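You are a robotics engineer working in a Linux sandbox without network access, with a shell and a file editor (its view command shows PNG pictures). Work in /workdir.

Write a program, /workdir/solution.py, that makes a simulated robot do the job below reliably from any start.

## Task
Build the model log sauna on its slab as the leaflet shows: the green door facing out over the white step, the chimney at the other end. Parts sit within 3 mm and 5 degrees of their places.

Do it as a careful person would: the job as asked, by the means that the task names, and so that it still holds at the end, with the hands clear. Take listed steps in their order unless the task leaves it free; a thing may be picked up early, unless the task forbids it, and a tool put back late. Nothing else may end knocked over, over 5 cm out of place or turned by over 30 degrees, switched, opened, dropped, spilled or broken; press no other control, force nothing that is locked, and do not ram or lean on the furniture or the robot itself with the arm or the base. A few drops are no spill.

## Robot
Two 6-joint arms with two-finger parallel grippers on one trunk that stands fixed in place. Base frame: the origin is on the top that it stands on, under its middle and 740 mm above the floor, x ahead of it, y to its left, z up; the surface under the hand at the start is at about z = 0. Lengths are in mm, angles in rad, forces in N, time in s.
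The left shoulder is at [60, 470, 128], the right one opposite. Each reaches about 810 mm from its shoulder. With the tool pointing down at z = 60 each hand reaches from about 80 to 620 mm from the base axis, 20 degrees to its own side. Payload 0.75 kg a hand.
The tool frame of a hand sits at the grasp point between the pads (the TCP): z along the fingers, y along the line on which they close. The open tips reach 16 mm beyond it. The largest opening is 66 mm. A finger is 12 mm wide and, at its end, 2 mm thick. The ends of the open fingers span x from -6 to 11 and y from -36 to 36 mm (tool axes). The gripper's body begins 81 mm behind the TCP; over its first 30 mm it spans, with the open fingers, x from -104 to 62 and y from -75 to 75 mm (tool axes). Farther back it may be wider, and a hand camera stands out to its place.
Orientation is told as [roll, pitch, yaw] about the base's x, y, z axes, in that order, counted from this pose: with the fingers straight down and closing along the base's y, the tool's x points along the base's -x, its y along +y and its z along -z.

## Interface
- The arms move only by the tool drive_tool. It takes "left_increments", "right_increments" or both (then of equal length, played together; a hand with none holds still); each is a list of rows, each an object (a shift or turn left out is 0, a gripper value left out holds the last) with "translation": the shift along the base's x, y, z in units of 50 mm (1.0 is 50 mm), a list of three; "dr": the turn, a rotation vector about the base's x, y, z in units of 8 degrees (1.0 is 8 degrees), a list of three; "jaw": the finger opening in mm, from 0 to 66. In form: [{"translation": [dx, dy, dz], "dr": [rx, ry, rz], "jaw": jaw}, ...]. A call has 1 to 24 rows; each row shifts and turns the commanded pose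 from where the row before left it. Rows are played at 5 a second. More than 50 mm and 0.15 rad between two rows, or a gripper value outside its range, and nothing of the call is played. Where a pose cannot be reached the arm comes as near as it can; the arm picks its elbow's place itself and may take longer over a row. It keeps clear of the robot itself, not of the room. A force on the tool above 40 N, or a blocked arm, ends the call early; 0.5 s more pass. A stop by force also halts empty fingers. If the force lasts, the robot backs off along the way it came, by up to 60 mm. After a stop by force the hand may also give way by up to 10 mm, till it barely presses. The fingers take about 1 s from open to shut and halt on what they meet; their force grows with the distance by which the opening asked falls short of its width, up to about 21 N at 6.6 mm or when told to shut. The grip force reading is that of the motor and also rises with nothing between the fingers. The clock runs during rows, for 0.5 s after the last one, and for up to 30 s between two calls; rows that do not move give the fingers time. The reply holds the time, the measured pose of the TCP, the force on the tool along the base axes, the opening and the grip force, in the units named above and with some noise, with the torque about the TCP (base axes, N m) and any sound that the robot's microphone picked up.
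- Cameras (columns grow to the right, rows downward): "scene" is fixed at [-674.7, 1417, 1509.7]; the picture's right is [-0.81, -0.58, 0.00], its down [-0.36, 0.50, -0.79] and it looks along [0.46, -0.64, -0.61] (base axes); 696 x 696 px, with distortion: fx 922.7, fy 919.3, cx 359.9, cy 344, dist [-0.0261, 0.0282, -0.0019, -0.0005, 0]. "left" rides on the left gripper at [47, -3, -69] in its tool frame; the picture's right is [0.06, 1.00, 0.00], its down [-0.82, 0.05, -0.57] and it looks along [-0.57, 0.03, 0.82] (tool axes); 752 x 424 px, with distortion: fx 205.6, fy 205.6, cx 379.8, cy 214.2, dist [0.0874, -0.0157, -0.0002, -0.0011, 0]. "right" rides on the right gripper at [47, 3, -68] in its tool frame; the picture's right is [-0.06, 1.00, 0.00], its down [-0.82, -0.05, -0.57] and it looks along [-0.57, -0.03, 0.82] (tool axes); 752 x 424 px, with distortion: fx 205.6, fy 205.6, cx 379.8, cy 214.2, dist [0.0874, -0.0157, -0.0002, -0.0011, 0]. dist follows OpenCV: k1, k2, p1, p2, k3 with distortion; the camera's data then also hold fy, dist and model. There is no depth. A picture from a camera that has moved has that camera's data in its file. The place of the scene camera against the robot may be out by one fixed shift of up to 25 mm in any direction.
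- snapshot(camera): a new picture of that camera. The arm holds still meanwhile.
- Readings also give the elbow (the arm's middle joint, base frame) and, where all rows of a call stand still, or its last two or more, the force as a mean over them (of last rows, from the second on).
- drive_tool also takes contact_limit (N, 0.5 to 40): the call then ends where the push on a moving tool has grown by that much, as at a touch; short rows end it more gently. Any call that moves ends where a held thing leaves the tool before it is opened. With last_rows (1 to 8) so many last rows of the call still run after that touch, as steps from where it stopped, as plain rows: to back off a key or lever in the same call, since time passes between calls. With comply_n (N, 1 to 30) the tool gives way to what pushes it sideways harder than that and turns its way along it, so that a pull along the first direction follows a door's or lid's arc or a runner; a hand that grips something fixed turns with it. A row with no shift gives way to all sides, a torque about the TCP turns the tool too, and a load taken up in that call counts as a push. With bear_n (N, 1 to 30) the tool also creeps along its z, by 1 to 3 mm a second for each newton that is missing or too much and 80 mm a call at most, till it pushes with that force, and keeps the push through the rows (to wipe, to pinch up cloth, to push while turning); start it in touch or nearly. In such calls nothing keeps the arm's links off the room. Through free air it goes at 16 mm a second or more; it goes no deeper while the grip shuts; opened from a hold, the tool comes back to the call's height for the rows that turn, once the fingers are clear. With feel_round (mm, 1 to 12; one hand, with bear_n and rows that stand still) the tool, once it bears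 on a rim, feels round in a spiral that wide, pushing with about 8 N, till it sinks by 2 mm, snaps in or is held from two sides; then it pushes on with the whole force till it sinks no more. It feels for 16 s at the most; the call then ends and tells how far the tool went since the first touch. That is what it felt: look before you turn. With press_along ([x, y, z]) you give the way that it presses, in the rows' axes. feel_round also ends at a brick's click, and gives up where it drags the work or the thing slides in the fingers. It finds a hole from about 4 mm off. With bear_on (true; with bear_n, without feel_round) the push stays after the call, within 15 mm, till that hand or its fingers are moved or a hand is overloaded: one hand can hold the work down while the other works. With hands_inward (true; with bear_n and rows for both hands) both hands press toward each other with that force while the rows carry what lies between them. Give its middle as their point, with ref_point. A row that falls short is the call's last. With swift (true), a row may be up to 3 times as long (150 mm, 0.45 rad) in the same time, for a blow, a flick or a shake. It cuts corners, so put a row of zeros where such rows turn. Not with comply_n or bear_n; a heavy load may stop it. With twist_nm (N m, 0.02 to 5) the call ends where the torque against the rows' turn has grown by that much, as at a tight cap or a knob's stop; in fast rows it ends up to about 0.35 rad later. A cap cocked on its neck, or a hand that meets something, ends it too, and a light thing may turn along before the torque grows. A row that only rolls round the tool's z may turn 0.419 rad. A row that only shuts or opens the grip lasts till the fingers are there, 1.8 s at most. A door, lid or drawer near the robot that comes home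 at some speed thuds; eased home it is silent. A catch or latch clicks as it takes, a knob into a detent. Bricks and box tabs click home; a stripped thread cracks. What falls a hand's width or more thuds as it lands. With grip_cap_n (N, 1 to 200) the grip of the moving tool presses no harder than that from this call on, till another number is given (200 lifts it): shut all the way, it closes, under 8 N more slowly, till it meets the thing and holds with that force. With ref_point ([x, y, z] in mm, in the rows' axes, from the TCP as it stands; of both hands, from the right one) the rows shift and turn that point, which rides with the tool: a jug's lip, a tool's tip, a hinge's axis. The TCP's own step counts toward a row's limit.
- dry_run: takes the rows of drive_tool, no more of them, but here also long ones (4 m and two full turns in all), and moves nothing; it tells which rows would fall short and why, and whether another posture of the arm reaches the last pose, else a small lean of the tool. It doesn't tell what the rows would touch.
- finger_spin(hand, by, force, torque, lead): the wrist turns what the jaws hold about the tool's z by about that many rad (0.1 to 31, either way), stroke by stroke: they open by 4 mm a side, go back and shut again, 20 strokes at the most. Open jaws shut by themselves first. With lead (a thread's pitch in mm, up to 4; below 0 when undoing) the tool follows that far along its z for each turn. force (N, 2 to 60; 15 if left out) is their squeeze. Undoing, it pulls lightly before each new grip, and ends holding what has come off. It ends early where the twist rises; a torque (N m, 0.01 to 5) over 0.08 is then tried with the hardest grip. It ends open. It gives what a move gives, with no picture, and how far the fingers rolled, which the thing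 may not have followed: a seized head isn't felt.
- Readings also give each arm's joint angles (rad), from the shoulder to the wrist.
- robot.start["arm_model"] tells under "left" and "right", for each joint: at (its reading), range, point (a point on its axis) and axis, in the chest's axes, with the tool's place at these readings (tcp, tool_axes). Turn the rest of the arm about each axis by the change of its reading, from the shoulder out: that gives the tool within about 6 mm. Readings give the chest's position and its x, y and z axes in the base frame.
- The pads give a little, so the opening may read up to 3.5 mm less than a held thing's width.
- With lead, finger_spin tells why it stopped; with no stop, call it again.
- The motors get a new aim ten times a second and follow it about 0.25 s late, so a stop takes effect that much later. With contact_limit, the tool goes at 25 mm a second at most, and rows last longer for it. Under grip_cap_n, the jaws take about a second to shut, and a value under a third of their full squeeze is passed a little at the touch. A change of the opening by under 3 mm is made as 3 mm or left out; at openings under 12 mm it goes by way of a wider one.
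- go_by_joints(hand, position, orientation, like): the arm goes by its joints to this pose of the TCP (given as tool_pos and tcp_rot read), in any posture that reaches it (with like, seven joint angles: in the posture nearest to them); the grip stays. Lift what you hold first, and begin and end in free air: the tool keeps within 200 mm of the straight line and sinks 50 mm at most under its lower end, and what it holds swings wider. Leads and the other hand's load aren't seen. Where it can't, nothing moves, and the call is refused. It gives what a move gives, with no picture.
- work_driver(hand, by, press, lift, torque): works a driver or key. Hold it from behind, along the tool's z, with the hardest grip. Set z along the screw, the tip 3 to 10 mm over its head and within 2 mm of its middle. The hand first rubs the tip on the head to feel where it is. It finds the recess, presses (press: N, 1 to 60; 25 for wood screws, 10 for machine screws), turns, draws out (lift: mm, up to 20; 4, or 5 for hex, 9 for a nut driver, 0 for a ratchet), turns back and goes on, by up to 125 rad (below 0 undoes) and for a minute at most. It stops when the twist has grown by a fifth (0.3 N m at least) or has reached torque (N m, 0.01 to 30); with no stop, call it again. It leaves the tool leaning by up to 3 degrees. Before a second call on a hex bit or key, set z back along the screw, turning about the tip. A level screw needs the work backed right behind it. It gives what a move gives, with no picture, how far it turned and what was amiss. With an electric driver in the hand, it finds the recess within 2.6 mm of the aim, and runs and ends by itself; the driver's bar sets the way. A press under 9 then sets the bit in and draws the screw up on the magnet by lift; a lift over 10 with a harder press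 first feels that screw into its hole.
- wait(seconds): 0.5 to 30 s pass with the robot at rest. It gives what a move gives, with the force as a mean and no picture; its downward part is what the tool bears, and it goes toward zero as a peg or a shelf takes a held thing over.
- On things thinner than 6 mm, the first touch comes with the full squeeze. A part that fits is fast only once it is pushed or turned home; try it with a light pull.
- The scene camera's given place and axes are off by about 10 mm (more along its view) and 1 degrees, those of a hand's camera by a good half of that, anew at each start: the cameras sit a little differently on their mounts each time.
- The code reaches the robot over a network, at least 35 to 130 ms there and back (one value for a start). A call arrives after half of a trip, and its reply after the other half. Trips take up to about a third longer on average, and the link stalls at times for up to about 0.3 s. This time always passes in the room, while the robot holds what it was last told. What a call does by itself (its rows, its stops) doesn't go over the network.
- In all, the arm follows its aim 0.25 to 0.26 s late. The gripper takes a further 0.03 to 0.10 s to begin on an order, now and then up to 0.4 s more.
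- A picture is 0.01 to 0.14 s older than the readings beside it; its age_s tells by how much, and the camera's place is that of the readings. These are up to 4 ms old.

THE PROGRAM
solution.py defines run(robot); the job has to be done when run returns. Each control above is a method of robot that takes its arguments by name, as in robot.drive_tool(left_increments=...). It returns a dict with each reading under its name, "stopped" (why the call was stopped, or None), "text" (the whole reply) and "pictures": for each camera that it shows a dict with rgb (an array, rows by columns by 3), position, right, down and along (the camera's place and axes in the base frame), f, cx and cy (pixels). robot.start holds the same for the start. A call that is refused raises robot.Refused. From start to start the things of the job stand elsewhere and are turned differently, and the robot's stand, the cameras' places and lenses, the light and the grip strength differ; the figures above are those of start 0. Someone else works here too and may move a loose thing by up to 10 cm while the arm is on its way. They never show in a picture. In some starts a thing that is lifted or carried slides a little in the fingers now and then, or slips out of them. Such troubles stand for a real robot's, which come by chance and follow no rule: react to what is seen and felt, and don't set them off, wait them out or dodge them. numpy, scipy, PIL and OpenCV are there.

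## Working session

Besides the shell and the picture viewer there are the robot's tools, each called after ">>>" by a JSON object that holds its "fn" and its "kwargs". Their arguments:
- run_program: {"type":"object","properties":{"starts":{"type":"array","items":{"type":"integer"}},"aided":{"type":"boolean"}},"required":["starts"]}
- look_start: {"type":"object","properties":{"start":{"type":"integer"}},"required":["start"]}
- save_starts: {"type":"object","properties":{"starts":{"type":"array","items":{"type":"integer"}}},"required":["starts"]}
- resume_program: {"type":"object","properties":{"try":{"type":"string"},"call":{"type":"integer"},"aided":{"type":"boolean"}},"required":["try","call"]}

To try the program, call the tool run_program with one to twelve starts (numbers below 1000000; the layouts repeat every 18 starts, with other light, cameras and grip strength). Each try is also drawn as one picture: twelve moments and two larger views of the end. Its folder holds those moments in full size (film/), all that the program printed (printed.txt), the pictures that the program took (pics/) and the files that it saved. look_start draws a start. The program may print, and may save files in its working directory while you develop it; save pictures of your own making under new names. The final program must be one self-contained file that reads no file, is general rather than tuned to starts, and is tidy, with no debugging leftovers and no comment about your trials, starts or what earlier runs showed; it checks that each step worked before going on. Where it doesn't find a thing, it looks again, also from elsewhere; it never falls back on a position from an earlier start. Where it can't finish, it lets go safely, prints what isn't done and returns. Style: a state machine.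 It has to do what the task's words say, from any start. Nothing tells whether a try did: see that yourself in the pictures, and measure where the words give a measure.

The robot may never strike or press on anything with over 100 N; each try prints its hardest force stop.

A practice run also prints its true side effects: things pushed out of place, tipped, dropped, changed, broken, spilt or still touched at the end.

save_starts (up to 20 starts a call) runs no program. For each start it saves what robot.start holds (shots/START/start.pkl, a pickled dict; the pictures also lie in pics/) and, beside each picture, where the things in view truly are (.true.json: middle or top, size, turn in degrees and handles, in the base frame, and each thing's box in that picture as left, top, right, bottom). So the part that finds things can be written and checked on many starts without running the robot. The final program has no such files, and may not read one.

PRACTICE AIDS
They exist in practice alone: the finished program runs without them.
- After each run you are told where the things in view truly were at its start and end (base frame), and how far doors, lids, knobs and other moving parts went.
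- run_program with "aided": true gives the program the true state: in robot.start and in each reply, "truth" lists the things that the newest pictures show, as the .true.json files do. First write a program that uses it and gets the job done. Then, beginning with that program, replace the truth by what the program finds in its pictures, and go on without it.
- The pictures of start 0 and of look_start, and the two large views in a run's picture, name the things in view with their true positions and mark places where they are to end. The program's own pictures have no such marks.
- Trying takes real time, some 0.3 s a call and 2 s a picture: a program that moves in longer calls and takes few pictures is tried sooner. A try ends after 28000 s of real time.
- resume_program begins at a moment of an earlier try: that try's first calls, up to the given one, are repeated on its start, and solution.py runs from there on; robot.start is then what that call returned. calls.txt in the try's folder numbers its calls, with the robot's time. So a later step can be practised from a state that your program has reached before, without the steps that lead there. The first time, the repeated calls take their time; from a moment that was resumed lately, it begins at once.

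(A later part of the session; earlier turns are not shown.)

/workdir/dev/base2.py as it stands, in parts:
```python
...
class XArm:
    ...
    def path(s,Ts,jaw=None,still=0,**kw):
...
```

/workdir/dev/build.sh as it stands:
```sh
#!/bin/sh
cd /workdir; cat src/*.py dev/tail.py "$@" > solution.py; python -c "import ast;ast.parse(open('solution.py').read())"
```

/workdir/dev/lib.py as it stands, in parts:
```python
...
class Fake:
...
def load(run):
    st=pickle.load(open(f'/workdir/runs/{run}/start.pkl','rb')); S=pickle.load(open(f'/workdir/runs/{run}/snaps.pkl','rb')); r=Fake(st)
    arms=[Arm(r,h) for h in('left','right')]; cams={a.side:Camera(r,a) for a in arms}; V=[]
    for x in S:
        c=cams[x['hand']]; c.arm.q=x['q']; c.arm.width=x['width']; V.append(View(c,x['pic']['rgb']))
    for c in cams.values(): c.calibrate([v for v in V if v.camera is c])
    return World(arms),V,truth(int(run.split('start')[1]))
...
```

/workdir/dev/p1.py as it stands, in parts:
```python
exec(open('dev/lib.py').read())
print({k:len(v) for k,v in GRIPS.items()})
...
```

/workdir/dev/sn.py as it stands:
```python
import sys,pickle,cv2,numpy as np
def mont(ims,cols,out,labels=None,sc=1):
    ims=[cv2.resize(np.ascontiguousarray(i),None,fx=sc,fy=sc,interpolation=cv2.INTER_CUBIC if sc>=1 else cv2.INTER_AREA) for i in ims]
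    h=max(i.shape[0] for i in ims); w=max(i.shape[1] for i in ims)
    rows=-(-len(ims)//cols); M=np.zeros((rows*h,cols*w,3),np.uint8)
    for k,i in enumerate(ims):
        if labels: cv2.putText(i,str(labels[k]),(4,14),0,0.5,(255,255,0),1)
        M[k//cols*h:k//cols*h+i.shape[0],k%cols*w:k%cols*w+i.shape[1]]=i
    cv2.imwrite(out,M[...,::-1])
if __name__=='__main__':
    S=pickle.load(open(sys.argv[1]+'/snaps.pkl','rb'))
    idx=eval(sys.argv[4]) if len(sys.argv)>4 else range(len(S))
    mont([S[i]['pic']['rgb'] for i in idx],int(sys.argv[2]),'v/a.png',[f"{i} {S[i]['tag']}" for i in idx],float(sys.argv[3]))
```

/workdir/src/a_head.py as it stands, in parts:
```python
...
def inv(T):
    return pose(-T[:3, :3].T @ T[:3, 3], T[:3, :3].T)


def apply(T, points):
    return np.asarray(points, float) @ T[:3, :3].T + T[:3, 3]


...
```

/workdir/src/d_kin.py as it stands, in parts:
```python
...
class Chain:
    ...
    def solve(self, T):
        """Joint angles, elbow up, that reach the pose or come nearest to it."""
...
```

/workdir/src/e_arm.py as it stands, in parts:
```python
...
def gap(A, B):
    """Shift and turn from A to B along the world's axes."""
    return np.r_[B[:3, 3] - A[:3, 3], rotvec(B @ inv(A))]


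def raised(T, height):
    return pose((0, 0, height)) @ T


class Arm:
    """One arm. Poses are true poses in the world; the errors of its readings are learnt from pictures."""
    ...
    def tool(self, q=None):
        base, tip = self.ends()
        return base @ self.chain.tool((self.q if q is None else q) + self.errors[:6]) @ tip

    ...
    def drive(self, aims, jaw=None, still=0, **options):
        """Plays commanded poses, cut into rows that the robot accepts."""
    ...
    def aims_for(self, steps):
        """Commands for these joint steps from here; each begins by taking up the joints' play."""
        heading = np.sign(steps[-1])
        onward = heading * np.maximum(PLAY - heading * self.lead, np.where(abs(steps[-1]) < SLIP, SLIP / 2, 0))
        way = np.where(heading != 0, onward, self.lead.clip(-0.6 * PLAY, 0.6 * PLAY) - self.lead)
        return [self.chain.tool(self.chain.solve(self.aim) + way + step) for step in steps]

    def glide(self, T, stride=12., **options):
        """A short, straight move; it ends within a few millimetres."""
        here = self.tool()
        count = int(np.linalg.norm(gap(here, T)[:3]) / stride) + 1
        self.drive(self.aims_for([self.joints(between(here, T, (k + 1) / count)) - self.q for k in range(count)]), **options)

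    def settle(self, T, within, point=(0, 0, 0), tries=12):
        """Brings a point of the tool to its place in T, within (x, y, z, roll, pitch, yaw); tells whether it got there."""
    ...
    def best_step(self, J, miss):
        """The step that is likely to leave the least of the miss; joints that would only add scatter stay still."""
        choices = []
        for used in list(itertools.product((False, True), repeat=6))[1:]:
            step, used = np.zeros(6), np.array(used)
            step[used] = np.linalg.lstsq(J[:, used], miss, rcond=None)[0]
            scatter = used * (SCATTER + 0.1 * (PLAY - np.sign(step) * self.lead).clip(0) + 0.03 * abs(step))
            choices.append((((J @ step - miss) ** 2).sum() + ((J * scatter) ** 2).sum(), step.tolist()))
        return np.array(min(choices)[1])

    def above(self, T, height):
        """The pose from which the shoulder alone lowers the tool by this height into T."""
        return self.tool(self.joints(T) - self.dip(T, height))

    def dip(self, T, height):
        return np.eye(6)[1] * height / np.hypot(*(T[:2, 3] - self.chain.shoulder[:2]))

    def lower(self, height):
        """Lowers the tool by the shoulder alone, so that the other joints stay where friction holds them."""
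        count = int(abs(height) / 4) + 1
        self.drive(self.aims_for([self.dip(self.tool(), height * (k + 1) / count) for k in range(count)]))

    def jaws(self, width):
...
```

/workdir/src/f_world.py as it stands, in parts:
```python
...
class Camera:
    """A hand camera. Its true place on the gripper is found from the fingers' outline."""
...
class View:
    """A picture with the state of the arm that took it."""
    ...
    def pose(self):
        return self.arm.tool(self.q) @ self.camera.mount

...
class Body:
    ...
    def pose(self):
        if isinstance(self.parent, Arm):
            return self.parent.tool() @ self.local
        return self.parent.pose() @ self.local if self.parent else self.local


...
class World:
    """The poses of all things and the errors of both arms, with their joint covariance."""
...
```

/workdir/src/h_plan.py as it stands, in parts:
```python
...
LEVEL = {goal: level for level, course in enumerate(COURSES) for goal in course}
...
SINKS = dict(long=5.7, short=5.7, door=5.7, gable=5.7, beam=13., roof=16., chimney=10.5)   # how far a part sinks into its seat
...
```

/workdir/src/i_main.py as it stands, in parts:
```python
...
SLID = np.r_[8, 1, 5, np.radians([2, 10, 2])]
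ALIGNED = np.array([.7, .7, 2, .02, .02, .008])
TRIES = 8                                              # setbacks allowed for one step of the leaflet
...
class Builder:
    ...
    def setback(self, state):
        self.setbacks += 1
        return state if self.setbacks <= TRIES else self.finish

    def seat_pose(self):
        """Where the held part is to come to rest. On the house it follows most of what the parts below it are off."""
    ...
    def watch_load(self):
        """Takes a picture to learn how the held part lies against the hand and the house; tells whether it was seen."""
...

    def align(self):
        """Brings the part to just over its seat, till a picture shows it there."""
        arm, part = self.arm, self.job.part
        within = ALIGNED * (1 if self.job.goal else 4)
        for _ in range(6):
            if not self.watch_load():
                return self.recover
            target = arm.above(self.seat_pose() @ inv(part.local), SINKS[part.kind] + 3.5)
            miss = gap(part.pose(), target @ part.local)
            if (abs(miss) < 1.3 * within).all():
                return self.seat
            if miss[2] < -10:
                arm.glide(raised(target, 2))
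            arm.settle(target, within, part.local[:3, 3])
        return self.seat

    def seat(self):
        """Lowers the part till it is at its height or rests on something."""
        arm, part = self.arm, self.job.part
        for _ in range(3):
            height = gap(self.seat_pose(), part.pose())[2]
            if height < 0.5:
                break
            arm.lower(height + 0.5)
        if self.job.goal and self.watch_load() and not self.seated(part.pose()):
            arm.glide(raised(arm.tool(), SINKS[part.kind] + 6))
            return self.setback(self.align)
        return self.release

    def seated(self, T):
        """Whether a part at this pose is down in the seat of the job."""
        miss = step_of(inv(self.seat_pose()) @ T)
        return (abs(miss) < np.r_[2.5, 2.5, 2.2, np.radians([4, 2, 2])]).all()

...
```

```bash
cd /workdir; sed -n 20,175p runs/013_start16/log.txt | cut -c1-200
```

```text
[  49  105.2]   go right [ 500. -260.  250.] [ 0.6 -1.8  4.2 -0.2  1.  -0.4]
[  52  109.6]   go right [ 540. -470.  260.] [ 3.7 -0.8  4.8  1.   1.3 -0.2]
[  55  113.9]   go right [ 350. -360.  270.] [ 4.2 -1.5 13.8  0.6  0.3 -0.2]
[  58  120.8]   go right [ 330. -520.  260.] [ 2.4 -0.4 14.5  1.   2.1  0.1]
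[  61  127.6]   go right [ 190. -400.  260.] [ 1.9 -1.1 16.7  0.9 -0.6  0.1]
[  64  132.0]   go right [ 140. -200.  260.] [ 1.6 -2.4 12.1 -0.1 -0.5 -0.2]
[  66  133.2]     sl (array([216.7, -54.4,   0.2]), array([   0.1,    0.1, -108.1]))
[  66  133.2]     le (array([491.8,  23.7,   0. ]), array([-0.1, -0.1, -7.2]))
[  66  133.2]     lo0 (array([269.1, 211.4,  11.2]), array([-0. ,  0.1, -3.2]))
[  66  133.2]     lo1 (array([ 253.5, -258.4,   11.7]), array([-0. ,  0. ,  4.6]))
[  66  133.2]     lo2 (array([ 275.6, -307.8,   11.6]), array([-0. ,  0.1,  1.9]))
[  66  133.2]     lo3 (array([248.6,  97.1,  11.8]), array([0. , 0. , 1.7]))
[  66  133.2]     lo4 (array([ 271.2, -203.9,   11.5]), array([ 0. ,  0. , -1.7]))
[  66  133.2]     lo5 (array([277.2, 161.9,  11.6]), array([ 0. ,  0. , -0.8]))
[  66  133.2]     do6 (array([154.2, 331.6,  11.8]), array([ 0. , -0. , 76.6]))
[  66  133.2]     do7 (array([247.3, 349. ,  11.6]), array([ -0. ,  -0. , -91.8]))
[  66  133.2]     sh8 (array([ 331.7, -472.4,   11.7]), array([ -0. ,  -0. , -68.3]))
[  66  133.2]     sh9 (array([ 214.6, -541.9,   11.5]), array([ 0. , -0. , 78.1]))
[  66  133.2]     ga10 (array([378.3, 366.5,  -0.3]), array([ -0. ,  -0. , -91.7]))
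[  66  133.2]     ga11 (array([ 511.7, -526.4,   -0.3]), array([ 0. ,  0. , 49.9]))
[  66  133.2]     be12 (array([543.6, 352.3,   8.1]), array([-0. ,  0. , 26.6]))
[  66  133.2]     ro13 (array([ 506. , -338.2,   -0. ]), array([  0.1,  -0.1, -86.5]))
[  66  133.2]     ch14 (array([408.6, 109.6,   0.2]), array([-0. , -0. , 57.7]))
[  66  133.2]     [-0.2  0.1 -0.1  3.5 -1.3  2.2] [0.2 1.8 0.3]
[  66  133.2]     [-0.2 -0.2  0.3 -2.   2.2 -1.6] [-0.5 -0.2  0.8]
[  66  133.2] CHOOSE
[  66  133.2] JOB lo4 right cost 0.3 lean 0 at [0.  0.  0.5] from [ 271.2 -203.9   11.5] to goal [55.  8. 30.]
[  66  133.2] APPROACH
[  67  166.3]   go right [ 274.2 -204.    60. ] [-1.  -1.7 17.7  0.7 -0.5  0. ]
[  69  167.5]   fit v20 sl:0.96/98 lo1:0.95/95 lo2:0.97/106 lo4:0.80/118 view [-0.  -0.6 -0.1  0.   0.  -0. ]
[  69  167.5] GRIP
[  70  169.9]   glide [-1.9 -1.3 -3.6 -0.2  0.1 -0. ]
[  72  171.7]   settle True [ 0.6 -0.3  1.2  0.3 -0.8  0. ] slack 249
[  73  173.1]   jaws 0 18.8
[  73  173.1] LIFT
[  74  174.6]   glide [-0.6  0.5 -0.4  0.2  0.1 -0. ]
[  76  175.7]   fit v21 sl:0.99/112 lo4:0.87/116 view [ 0.2 -0.4  0.   0.1  0.  -0. ]
[  76  175.7]   load True in hand [-1.6  0.  -0.7 -0.  -1.3  0. ] to seat  w 18.8
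[  76  175.7] CARRY
[  77  179.0]   go right [ 211.6 -110.5   79.2] [-1.6 -7.  10.6 -0.6 -0.4  0.1]
[  77  179.0] ALIGN
[  79  180.2]   fit v22 sl:0.72/88 lo4:0.87/117 view [-0.   0.1 -0.1 -0.1 -0.  -0. ]
[  79  180.2]   load True in hand [-1.3  0.  -0.7 -0.  -1.4 -0. ] to seat [ 1.3 -6.4 51.  -0.3 -0.5  0.1] w 18.8
[  80  182.1]   glide [ 1.1  0.1  0.1 -0.  -0.2 -0.2]
[  81  182.9]   settle True [ 0.3  0.6 -0.9  0.   0.  -0.4] slack 199
[  83  184.1]   fit v23 sl:1.00/89 lo4:0.92/109 view [ 0.   0.1 -0.2 -0.  -0.  -0. ]
[  83  184.1]   load True in hand [-1.2  0.  -0.7 -0.  -1.5 -0. ] to seat [ 0.1  2.8  8.3  1.3 -0.  -0.5] w 18.8
[  83  184.1] SEAT
[  84  185.8]   lower 8.8 [-0.1  2.9  6.   1.2  0.1 -0.8]
[  85  186.8]   lower 6.5 [-0.1  2.4  5.3  0.9  0.2 -1.1]
[  86  187.9]   lower 5.8 [ 0.3  2.1 -3.1 -0.1  0.3 -1.3]
[  88  189.1]   fit v24 sl:0.98/73 lo4:0.56/111 view [ 0.   0.  -0.1 -0.  -0.  -0. ]
[  88  189.1]   fit v24 sl:0.98/73 lo4:0.56/100 view [ 0.   0.  -0.1 -0.  -0.  -0. ]
[  88  189.1]   load True in hand [-0.8  0.3  0.3 -0.1  0.2 -0.5] to seat [ 1.   2.  -2.3 -0.2 -1.4 -1.9] w 18.9
[  88  189.1]   seated False [ 1.   2.  -2.3 -0.2 -1.4 -1.9]
[  89  190.8]   glide [-0.4 -1.5 -8.4 -0.6  0.2  0.3]
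[  89  190.8] ALIGN
[  91  192.0]   fit v25 sl:0.97/73 lo4:0.57/111 view [ 0.1 -0.   0.1  0.   0.  -0. ]
[  91  192.0]   fit v25 sl:0.97/73 lo4:0.89/78 view [ 0.1 -0.   0.1  0.   0.  -0. ]
[  91  192.0]   load True in hand [ 0.9  0.6  5.4  0.2 -4.7  0.2] to seat [ 2.2  0.4  7.6 -0.4  3.4 -0.8] w 18.9
[ 103  203.2]   settle False [ 0.6 -0.6  1.7 -1.9  0.  -0.2] slack 200
[ 105  204.4]   fit v26 sl:1.00/78 lo4:0.89/64 view [ 0.   0.2  0.  -0.  -0.  -0. ]
[ 105  204.4]   load True in hand [ 1.   0.6  5.5  0.4 -4.7  0.2] to seat [ 1.2  2.3 11.1 -0.1 -0.5 -0.3] w 18.9
[ 117  215.4]   settle False [-0.  -0.4  0.2 -1.9  0.2 -0. ] slack 200
[ 119  216.5]   fit v27 sl:0.99/75 lo4:0.92/62 view [ 0.2  0.2  0.2 -0.   0.   0. ]
[ 119  216.5]   load True in hand [ 1.   0.5  5.3  0.4 -5.4 -0.1] to seat [-0.1  2.2  9.2 -0.5  0.2 -0.3] w 18.8
[ 131  227.3]   settle False [ 0.4  0.5  1.1 -1.6  0.6 -0.2] slack 200
[ 133  228.5]   fit v28 sl:0.96/75 lo4:0.87/64 view [ 0.1 -0.   0.1  0.   0.  -0. ]
[ 133  228.5]   load True in hand [ 0.9  0.5  5.4  0.5 -5.5 -0.1] to seat [ 0.4  2.7 10.7 -0.2  0.1 -0.2] w 18.8
[ 133  228.5] SEAT
[ 134  230.2]   lower 11.2 [ 1.   0.8  3.9 -1.3  0.1 -0.2]
[ 135  231.3]   lower 4.4 [ 1.   0.7  3.7 -1.6  0.  -0.1]
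[ 136  232.3]   lower 4.2 [ 1.4  0.1  2.5 -2.1  0.1 -0.2]
[ 138  233.5]   fit v29 sl:0.98/61 lo4:0.90/100 view [ 0.  -0.  -0.1 -0.   0.  -0. ]
[ 138  233.5]   load True in hand [ 0.6  0.6  5.7  0.9 -5.7 -0. ] to seat [ 1.1  0.1  3.  -1.7  0.3 -0. ] w 18.8
[ 138  233.5]   seated False [ 1.1  0.1  3.  -1.7  0.3 -0. ]
[ 139  234.8]   glide [-0.6 -0.  -7.8 -0.9  0.4 -0.3]
[ 139  234.8] ALIGN
[ 141  236.0]   fit v30 sl:0.99/68 lo4:0.88/101 view [-0.  0. -0. -0.  0. -0.]
[ 141  236.0]   load True in hand [ 0.6  0.6  5.7  1.2 -5.7 -0.1] to seat [ 0.3  0.1  7.6 -2.3  0.5 -0.4] w 18.9
[ 153  247.0]   settle False [ 0.2 -0.1  0.6 -2.9  1.3 -0.4] slack 197
[ 155  248.1]   fit v31 sl:1.00/66 lo4:0.88/102 view [ 0.1 -0.1 -0.2 -0.1  0.  -0. ]
[ 155  248.1]   load True in hand [ 0.4  0.6  5.7  1.4 -5.7 -0.1] to seat [-0.1  2.2 10.1 -1.5  0.3 -0.4] w 18.9
[ 167  259.2]   settle False [ 0.6  0.6  0.5 -2.5  0.6  0.1] slack 196
[ 169  260.4]   fit v32 sl:0.95/67 lo4:0.89/102 view [-0.1 -0.  -0.1 -0.  -0.  -0. ]
[ 169  260.4]   load True in hand [ 0.3  0.6  5.8  1.7 -5.7 -0.1] to seat [ 0.5  3.1  9.6 -1.  -0.4  0.1] w 18.9
[ 181  271.2]   settle False [-0.1  0.2 -0.1 -2.7  0.3 -0.1] slack 195
[ 183  272.4]   fit v33 sl:0.97/65 lo4:0.90/102 view [ 0.1 -0.1 -0.1 -0.   0.  -0. ]
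[ 183  272.4]   load True in hand [ 0.2  0.5  5.8  1.9 -5.6 -0.1] to seat [-0.4  2.5  9.1 -1.1 -0.5 -0.1] w 18.9
[ 195  283.5]   settle False [-0.2 -0.1 -0.3 -2.6 -0.  -0.3] slack 194
[ 197  284.6]   fit v34 sl:0.97/64 lo4:0.91/99 view [-0.  0.  0.  0. -0.  0.]
[ 197  284.6]   load True in hand [ 0.2  0.5  5.8  2.1 -5.6 -0.2] to seat [-0.   2.1  8.7 -1.  -1.  -0.3] w 18.9
[ 209  295.3]   settle False [ 0.1  0.2  1.9 -1.9  0.3  0.1] slack 194
[ 211  296.5]   fit v35 sl:0.97/70 lo4:0.90/102 view [0.1 0.1 0.2 0.  0.  0. ]
[ 211  296.5]   load True in hand [ 0.1  0.5  5.8  2.3 -5.6 -0.2] to seat [-0.1  2.5 10.9 -0.4 -0.4  0. ] w 18.9
[ 223  307.4]   settle False [-0.9  0.3  2.  -1.9  0.4  0.1] slack 194
[ 223  307.4] SEAT
[ 224  308.6]   lower 11.7 [ 0.4  0.7  3.8 -1.8 -0.5 -0. ]
[ 225  309.7]   lower 4.3 [ 0.2  0.4  3.1 -2.2 -0.6  0.1]
[ 226  310.5]   lower 3.6 [ 0.2  0.4  3.  -2.3 -0.6  0.1]
[ 228  311.7]   fit v36 sl:0.92/53 lo4:0.90/102 view [-0.1 -0.  -0.2 -0.  -0.  -0. ]
[ 228  311.7]   load True in hand [-0.1  0.5  5.8  2.4 -6.2 -0.3] to seat [ 0.   0.4  3.5 -2.2 -0.  -0.1] w 18.8
[ 228  311.7]   seated False [ 0.   0.4  3.5 -2.2 -0.  -0.1]
[ 229  313.0]   glide [-0.9 -2.2 -8.8 -1.1  0.5  0.4]
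[ 229  313.0] ALIGN
[ 231  314.2]   fit v37 sl:0.90/56 lo4:0.88/102 view [ 0. -0.  0.  0.  0. -0.]
[ 231  314.2]   load True in hand [-0.2  0.5  5.9  2.4 -5.8 -0.6] to seat [-0.4 -2.4  7.  -3.6 -0.3  0.1] w 18.9
[ 243  325.0]   settle False [ 0.   0.5  0.4 -3.1  0.9 -0.2] slack 193
[ 245  326.1]   fit v38 sl:0.98/62 lo4:0.88/101 view [ 0.  -0.  -0.1 -0.   0.  -0. ]
[ 245  326.1]   load True in hand [-0.2  0.5  5.9  2.5 -5.8 -0.6] to seat [-0.   2.7  9.8 -1.7 -0.1 -0.1] w 18.8
[ 257  337.0]   settle False [ 0.7  1.8  0.5 -2.6  1.1 -0.1] slack 193
[ 259  338.1]   fit v39 sl:0.99/63 lo4:0.88/101 view [ 0.1 -0.1  0.   0.   0.  -0. ]
[ 259  338.1]   load True in hand [-0.1  0.5  5.9  2.6 -5.8 -0.5] to seat [-0.   4.1  9.6 -1.4  0.2 -0.1] w 18.8
[ 271  348.9]   settle False [ 0.4 -0.   0.7 -3.2  0.5  0.1] slack 192
[ 273  350.2]   fit v40 sl:0.99/57 lo4:0.89/101 view [-0.  0.  0. -0.  0. -0.]
[ 273  350.2]   load True in hand [ 0.   0.5  5.9  2.7 -5.9 -0.5] to seat [ 0.8  2.4  9.9 -1.8 -0.7  0.1] w 18.8
[ 285  361.1]   settle False [-0.7  0.6  0.2 -2.8  1.4 -0.1] slack 192
[ 287  362.2]   fit v41 sl:0.95/60 lo4:0.95/102 view [ 0.  -0.1 -0.   0.   0.  -0. ]
[ 287  362.2]   load True in hand [-0.1  0.4  5.9  2.7 -5.8 -0.4] to seat [-0.8  2.5  9.4 -1.8  0.4 -0. ] w 18.8
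[ 299  372.9]   settle False [ 0.2  0.7  0.2 -2.6  1.6  0.3] slack 192
[ 301  374.1]   fit v42 sl:0.96/62 lo4:0.96/100 view [ 0.1  0.1  0.1 -0.   0.  -0. ]
[ 301  374.1]   load True in hand [-0.2  0.4  5.9  2.8 -5.8 -0.4] to seat [-0.3  3.2  9.3 -1.5  0.6  0.3] w 18.8
[ 313  385.1]   settle False [ 0.2  1.8 -0.1 -2.3  1.   0. ] slack 192
[ 313  385.1] SEAT
[ 314  386.3]   lower 9.7 [-0.5  3.1  6.2 -1.7  0.3 -0. ]
[ 315  387.3]   lower 6.7 [ 0.2  2.   3.7 -2.5  0.1  0.2]
[ 316  388.4]   lower 4.2 [ 0.2  2.1  3.6 -2.6  0.   0.4]
[ 318  389.5]   fit v43 sl:0.96/49 lo4:0.88/62 view [-0.  -0.  -0.1  0.  -0.  -0. ]
[ 318  389.5]   load True in hand [-0.4  0.7  7.7  3.2 -5.5  0.1] to seat [ 0.1  1.7  5.4 -2.2 -0.3  1. ] w 18.8
[ 318  389.5]   seated False [ 0.1  1.7  5.4 -2.2 -0.3  1. ]
[ 319  391.1]   glide [-1.6 -2.9 -9.5 -1.2  0.6 -0.3]
[ 319  391.1] ALIGN
[ 321  392.2]   fit v44 sl:0.89/56 lo4:0.98/101 view [ 0.1  0.1  0.1 -0.   0.  -0. ]
[ 321  392.2]   load True in hand [-0.6  0.7  7.5  3.6 -5.2 -0.5] to seat [-0.8 -1.5  8.1 -3.2 -0.4  0.4] w 18.8
[ 333  403.1]   settle False [ 0.2  1.3  2.1 -3.1  0.4  0.1] slack 189
[ 335  404.2]   fit v45 sl:0.98/57 lo4:0.89/67 view [ 0.  -0.1 -0.1 -0.   0.  -0. ]
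[ 335  404.2]   load True in hand [-0.8  0.8  7.7  4.1 -5.2 -0.5] to seat [-0.3  2.9 11.9 -1.3 -0.6  0.1] w 18.8
[ 347  415.4]   settle False [-0.1  1.4 -1.  -2.6  0.7  0.4] slack 187
[ 349  416.5]   fit v46 sl:0.99/54 lo4:0.92/87 view [ 0.  -0.   0.1  0.   0.  -0. ]
[ 349  416.5]   load True in hand [-0.7  0.8  7.7  4.3 -5.2 -0.6] to seat [-0.4  3.6  8.1 -1.2 -0.2  0.4] w 18.8
[ 361  427.6]   settle False [-0.2 -0.   0.7 -2.6  1.   0.1] slack 187
[ 363  428.8]   fit v47 sl:0.98/53 lo4:0.94/85 view [ 0.  -0.  -0.1 -0.   0.  -0. ]
[ 363  428.8]   load True in hand [-0.6  0.8  7.6  4.3 -5.1 -0.6] to seat [ 0.1  2.  10.2 -1.4  0.1  0.1] w 18.8
[ 375  439.7]   settle False [-0.4  0.3  1.1 -2.4  1.2 -0.2] slack 187
[ 377  440.9]   fit v48 sl:1.00/54 lo4:0.90/87 view [ 0.   0.1  0.  -0.   0.  -0. ]
[ 377  440.9]   load True in hand [-0.5  0.8  7.6  4.4 -5.1 -0.6] to seat [-0.4  2.4 10.  -1.3  0.5 -0.4] w 18.8
[ 389  451.6]   settle False [ 0.6 -0.6  0.7 -2.6  1.4  0.1] slack 187
[ 391  452.8]   fit v49 sl:0.96/55 lo4:0.89/89 view [ 0.1 -0.   0.  -0.   0.   0. ]
[ 391  452.8]   load True in hand [-0.2  0.8  7.5  4.4 -5.1 -0.6] to seat [ 1.1  2.   9.8 -1.5  0.4  0.2] w 18.8
[ 403  463.8]   settle False [-0.3  1.1  0.1 -2.5  0.7  0.1] slack 186
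[ 403  463.8] SEAT
[ 404  465.0]   lower 9.8 [-0.1  2.3  5.5 -1.9 -0.4  0.3]
[ 405  466.1]   lower 6.0 [-0.2  2.   5.2 -2.1 -0.2  0.4]
[ 406  467.2]   lower 5.7 [-0.2  2.2  5.1 -2.5 -0.3  0.5]
[ 408  468.3]   fit v50 sl:0.93/51 lo4:0.88/88 view [-0.1 -0.2 -0.3  0.  -0.  -0. ]
[ 408  468.3]   load True in hand [ 0.   0.8  7.6  4.5 -5.6 -0.4] to seat [ 0.2  2.1  5.5 -2.4  0.   0.6] w 18.6
```

```bash
cd /workdir && cat > dev/mo.py <<'E'
import sys,cv2,glob,numpy as np
sys.path.insert(0,'/workdir/dev')
from sn import mont
run=glob.glob(f'/workdir/runs/{sys.argv[1]}*')[0]; names=sys.argv[2].split(','); cols=int(sys.argv[3]) if len(sys.argv)>3 else 2; sc=float(sys.argv[4]) if len(sys.argv)>4 else 1
crop=eval(sys.argv[5]) if len(sys.argv)>5 else (0,0,752,424); ims=[]
for n in names:
    im=cv2.imread(f"{run}/{n[0]}{int(n[1:]):03d}.{'jpg' if n[0]=='o' else 'png'}")[...,::-1]; k=2 if n[0]=='o' else 1
    if k==1: im=(255*(im/255.)**.8).astype(np.uint8)
    im=im[crop[1]*k:crop[3]*k,crop[0]*k:crop[2]*k]; ims.append(cv2.resize(im,None,fx=sc/k,fy=sc/k,interpolation=cv2.INTER_AREA if sc/k<1 else cv2.INTER_CUBIC))
mont(ims,cols,'/workdir/v/a.png',names)
E
python dev/mo.py 013 o23,o24,o25,o36 2 2 "(150,0,600,330)"; for r in runs/011_start*; do stat -c '%w %y %n' $r/log.txt; done; tail -3 runs/013_start16/calls.txt | cut -c1-200; stat -c '%y %n' runs/013_start16/v0{00,09,19,20,21,22,23,24,25,26,27,28}.png
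```

```text
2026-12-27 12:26:03.959763205 +0000 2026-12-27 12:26:03.959763205 +0000 runs/011_start37/log.txt
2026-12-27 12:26:08.899763376 +0000 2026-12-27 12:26:08.899763376 +0000 runs/011_start44/log.txt
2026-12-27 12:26:09.111763383 +0000 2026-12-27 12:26:09.111763383 +0000 runs/011_start45/log.txt
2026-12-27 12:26:03.843763201 +0000 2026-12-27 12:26:03.843763201 +0000 runs/011_start53/log.txt
537 581.7 s drive_tool
538 583.6 s drive_tool
539 588.4 s drive_tool
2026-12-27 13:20:37.455876024 +0000 runs/013_start16/v000.png
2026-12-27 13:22:05.363879054 +0000 runs/013_start16/v009.png
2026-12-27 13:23:43.983882453 +0000 runs/013_start16/v019.png
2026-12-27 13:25:30.679886130 +0000 runs/013_start16/v020.png
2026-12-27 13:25:44.579886609 +0000 runs/013_start16/v021.png
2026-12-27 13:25:54.059886936 +0000 runs/013_start16/v022.png
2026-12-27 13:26:01.619887196 +0000 runs/013_start16/v023.png
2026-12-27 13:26:13.423887603 +0000 runs/013_start16/v024.png
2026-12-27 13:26:20.139887835 +0000 runs/013_start16/v025.png
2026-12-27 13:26:47.471888777 +0000 runs/013_start16/v026.png
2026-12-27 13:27:09.051889520 +0000 runs/013_start16/v027.png
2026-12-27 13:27:31.707890301 +0000 runs/013_start16/v028.png
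```

View /workdir/v/a.png

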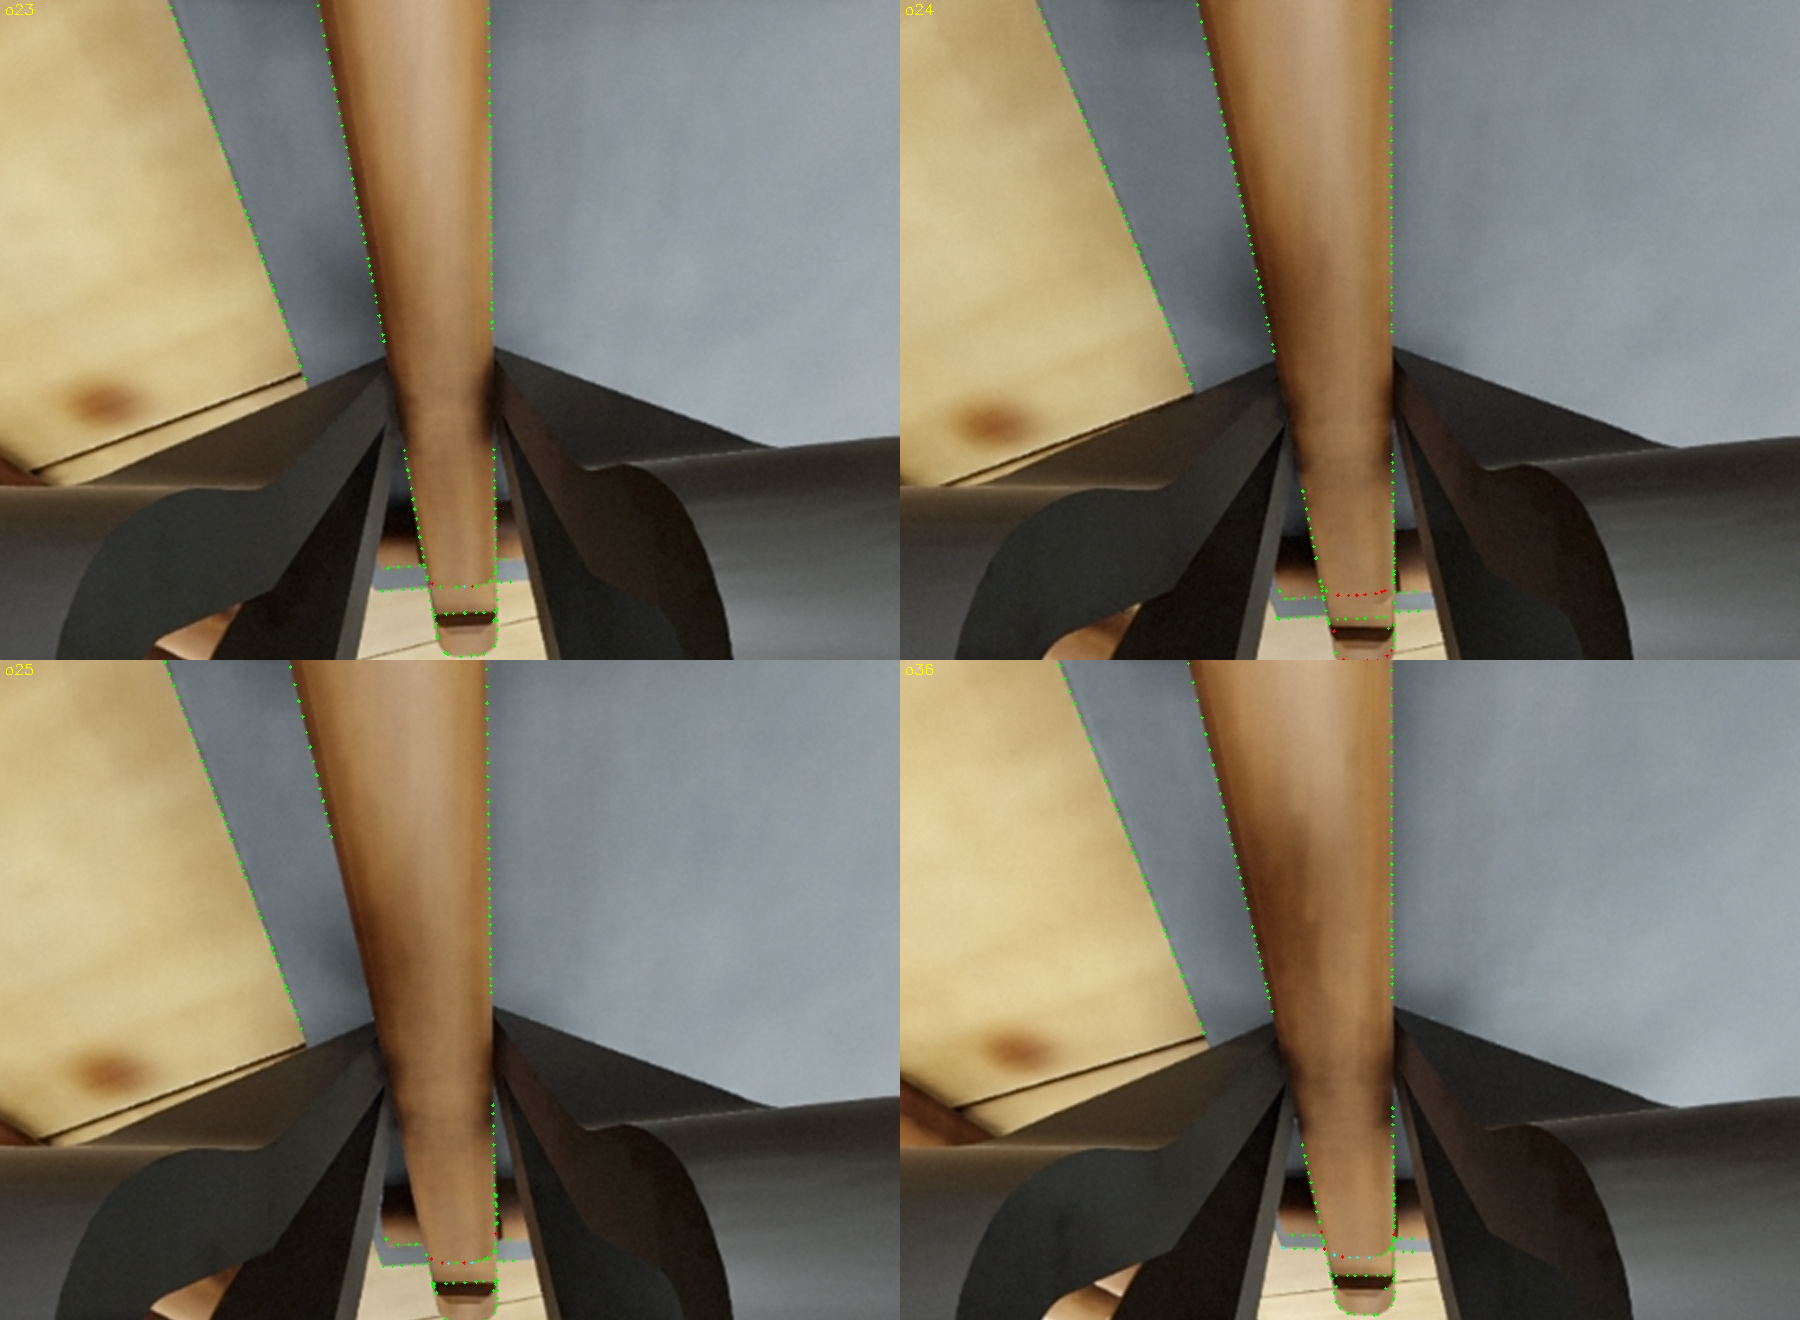

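```bash
cd /workdir && export OMP_NUM_THREADS=1 OPENBLAS_NUM_THREADS=1 && cat >> dev/lib.py <<'E'
def replay(run,n):
    """World as it was just before view n was fitted, and that view."""
    d=glob.glob(f'/workdir/runs/{run}*')[0]; R=pickle.load(open(d+'/rec.pkl','rb')); r=Fake(pickle.load(open(d+'/start.pkl','rb')))
    arms=[Arm(r,h) for h in('left','right')]; cams=[Camera(r,a) for a in arms]; W=World(arms); x=R[n]; set_world(W,cams,x['world'])
    def view(k):
        c=cams[R[k]['side']=='right']; q,w=c.arm.q,c.arm.width; c.arm.q,c.arm.width=R[k]['q'],R[k]['width']
        v=View(c,np.ascontiguousarray(cv2.imread(f'{d}/v{k:03d}.png')[...,::-1]))
        if k!=n: c.arm.q,c.arm.width=q,w
        return v
    W.view,W.R,W.cams=view,R,cams
    return W,view(n)
def set_world(W,cams,s):
    goals=list(LEVEL)
    for k,a in enumerate(W.arms): a.errors,a.lead,a.aim,cams[k].mount=s['errors'][k],s['lead'][k],s['aim'][k],s['mounts'][k]
    W.cov=s['cov'].astype(float)
    for b,(p,l,g) in zip([W.slab,W.leaflet]+W.parts,s['bodies']): b.parent,b.local,b.goal={None:None,'slab':W.slab,'left':W.arms[0],'right':W.arms[1]}[p],l,None if g is None else goals[g]
E
cat > /tmp/t.py <<'E'
exec(open('dev/lib.py').read())
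np.set_printoptions(precision=1)
for n in list(range(21,42)):
    W,v=replay('013',n); a=v.arm; print(n,(a.q*1000).round(),'aim-q',(a.chain.solve(a.aim)-a.q)*1000,'lead',a.lead*1000,'tip z',apply(a.tool(),(3,0,15.7))[2].round(1))
E
python /tmp/t.py
```

```text
21 [ 900.   91. 2035.   21.  953.  965.] aim-q [  5.    9.9 -22.5   4.5  -1.5  -5. ] lead [  4.4 -12.   -6.    1.5   1.5  -4. ] tip z 47.0
22 [1188.  178. 1813.   -7. 1114. 1544.] aim-q [ -2.6  18.9 -20.2  11.5  -6.1  -5.1] lead [ 2.2  6.  -3.  -0.8  0.8  2. ] tip z 74.2
23 [1188.  255. 1862.    1.  962. 1554.] aim-q [ -8.4  22.  -13.5  20.5  -2.1 -21.4] lead [ -3.1  12.    1.3   1.5   6.5 -12.8] tip z 31.6
24 [1186.  287. 1856.    5.  960. 1565.] aim-q [ -5.6  43.   -7.5  18.5  -7.9 -15. ] lead [-0.4 12.   6.7 -0.6  0.9 -5.5] tip z 20.3
25 [1186.  280. 1849.    4.  982. 1561.] aim-q [ -1.    5.5 -27.1  22.4   5.1 -14.2] lead [  4.3 -12.   -6.    3.3   1.5  -4. ] tip z 24.9
26 [1224.  277. 1843.  -76.  991. 1630.] aim-q [ -6.6  13.1 -18.9  12.7  -8.2  -8.9] lead [ -4.5  -5.3   2.8   1.1 -13.6   0.9] tip z 28.2
27 [1227.  283. 1840.  -76.  995. 1628.] aim-q [ -2.6   6.4 -17.5  18.5  -4.3  -8.8] lead [ 2.4 -5.8  3.2  1.   1.5  1.5] tip z 26.7
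28 [1228.  280. 1839.  -79.  994. 1628.] aim-q [ -6.7   8.7 -19.3  13.   -3.2 -12.3] lead [ 0.6 -4.4  2.4 -3.1 -0.5 -3.1] tip z 27.7
29 [1226.  307. 1830.  -80. 1010. 1625.] aim-q [ -4.8  48.8 -14.   16.5 -10.7  -8.4] lead [ 2.5 12.   7.8  0.4 -8.1  0.8] tip z 19.6
30 [1226.  309. 1810.  -74. 1046. 1624.] aim-q [ -2.7   3.2 -21.7  14.   -2.8 -16.8] lead [  4.  -34.6  -6.    1.5   1.5  -9.6] tip z 24.5
31 [1228.  305. 1806.  -78. 1044. 1630.] aim-q [ -4.9   5.9 -15.6  13.4  -3.6 -22.4] lead [  1.9  -6.3  -0.4   0.9  -1.  -17.7] tip z 26.8
32 [1232.  305. 1810.  -89. 1035. 1630.] aim-q [ -5.2  24.6 -18.7  17.5   1.  -12.9] lead [ 1.9 12.  -3.3  0.3  3.3  2.1] tip z 26.5
33 [1235.  307. 1808.  -94. 1041. 1638.] aim-q [ -5.9  17.  -16.8  16.   -2.8  -5.5] lead [ 2.3  4.6 -1.8 -0.4 -0.4  9.1] tip z 25.9
34 [1238.  307. 1809. -100. 1041. 1648.] aim-q [ -2.9  17.1 -18.5  16.6  -0.  -12.3] lead [ 5.5  4.5 -2.8 -0.1  1.5  1.7] tip z 25.6
35 [1233.  300. 1811.  -89. 1039. 1630.] aim-q [ -4.3   8.7 -19.3  16.6   0.3  -6.4] lead [-2.7 -5.8 -3.5  0.9 -1.2  5.5] tip z 27.9
36 [1234.  327. 1800.  -94. 1055. 1633.] aim-q [ -4.3  48.7  -9.3  16.3  -5.7 -16.1] lead [-2.7 19.2  6.1  0.7 -4.5 -1.3] tip z 19.8
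37 [1234.  327. 1788.  -90. 1092. 1620.] aim-q [  3.1  -2.2 -22.9  16.7  -2.7 -10.5] lead [  4.9 -31.9  -6.    1.2   1.5   3.2] tip z 23.9
38 [1232.  319. 1788.  -88. 1070. 1622.] aim-q [ -8.9  15.1 -19.2  14.5   1.6 -13.5] lead [-4.7  4.9 -1.9 -1.   0.7  0.7] tip z 26.3
39 [1229.  320. 1785.  -82. 1066. 1617.] aim-q [ -0.5  13.9 -16.9  15.9  -1.1 -12.4] lead [ 4.5  3.8  0.3  0.2 -1.5 -0.8] tip z 26.4
40 [1235.  320. 1787.  -99. 1074. 1628.] aim-q [ -4.5  14.6 -18.4  17.3   1.1 -11.2] lead [ 2.4  4.3 -0.8 -1.5  0.6 -0.3] tip z 26.6
41 [1229.  321. 1786.  -77. 1073. 1615.] aim-q [-11.4  13.5 -17.   18.   -2.2 -20.4] lead [-5.7  3.3  0.4 -2.9 -1.1 -4. ] tip z 26.1
```

```bash
cd /workdir && python - <<'E'
s=open('src/e_arm.py').read()
s=s.replace('''        """The step that is likely to leave the least of the miss; joints that would only add scatter stay still."""''','''        """Of the steps that would end within bounds, the one likely to leave the least miss; joints that are not needed stay still."""''')
s=s.replace('''            choices.append((((J @ step - miss) ** 2).sum() + ((J * scatter) ** 2).sum(), step.tolist()))
        return np.array(min(choices)[1])''','''            left = J @ step - miss
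            choices.append((abs(left).max() > 0.85, (left ** 2).sum() + ((J * scatter) ** 2).sum(), step.tolist()))
        return np.array(min(choices)[2])''')
s=s.replace('''        count = int(abs(height) / 4) + 1
        self.drive(self.aims_for([self.dip(self.tool(), height * (k + 1) / count) for k in range(count)]))
''','''        count, sag = int(abs(height) / 4) + 1, self.chain.solve(self.aim) - self.q - self.lead
        self.drive(self.aims_for([self.dip(self.tool(), height * (k + 1) / count) for k in range(count)]))
        self.lead = self.chain.solve(self.aim) - self.q - sag
''')
open('src/e_arm.py','w').write(s)
s=open('src/i_main.py').read()
a=s.index("    def align(self):"); b=s.index("    def seated(self")
s=s[:a]+'''    def align(self):
        """Brings the part to just over its seat, till a picture shows it there."""
        arm, part = self.arm, self.job.part
        sink, within = (SINKS[part.kind], ALIGNED) if self.job.goal else (3, 3 * ALIGNED)
        for _ in range(4):
            if not self.watch_load():
                return self.recover
            target = arm.above(raised(self.seat_pose() @ inv(part.local), sink - 1), 4.5)
            miss = gap(part.pose(), target @ part.local)
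            if (abs(miss) < 1.3 * within).all():
                break
            if abs(miss[2]) > 8:
                arm.glide(raised(target, 2))
            arm.settle(target, within, part.local[:3, 3])
        return self.seat

    def seat(self):
        """Lowers the part till it is at its height or rests on something, without pressing on it."""
        arm, part = self.arm, self.job.part
        arm.lower(self.height())
        if self.height() > 1:
            arm.lower(min(self.height(), 3))
        if self.job.goal and self.height() > SINKS[part.kind] - 1 and self.setbacks % 3 < 2:
            arm.glide(raised(arm.tool(), 8))
            return self.setback(self.align)
        return self.release

    def height(self):
        return gap(self.seat_pose(), self.job.part.pose())[2]

'''+s[b:]
s=s.replace("ALIGNED = np.array([.7, .7, 2, .02, .02, .008])","ALIGNED = np.array([.7, .7, 1.8, .025, .025, .008])")
open('src/i_main.py','w').write(s)
E
dev/build.sh; cat > dev/mon.sh <<'E'
#!/bin/sh
for i in $(seq 1 ${1:-30}); do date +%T; free -m | sed -n 2p; ps -eo pcpu,rss,cmd --sort=-rss | head -4 | cut -c1-150; sleep 60; done
E
chmod +x dev/mon.sh; nohup dev/mon.sh 20 > /tmp/mon.txt 2>&1 &
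```

```text
(no output)
```

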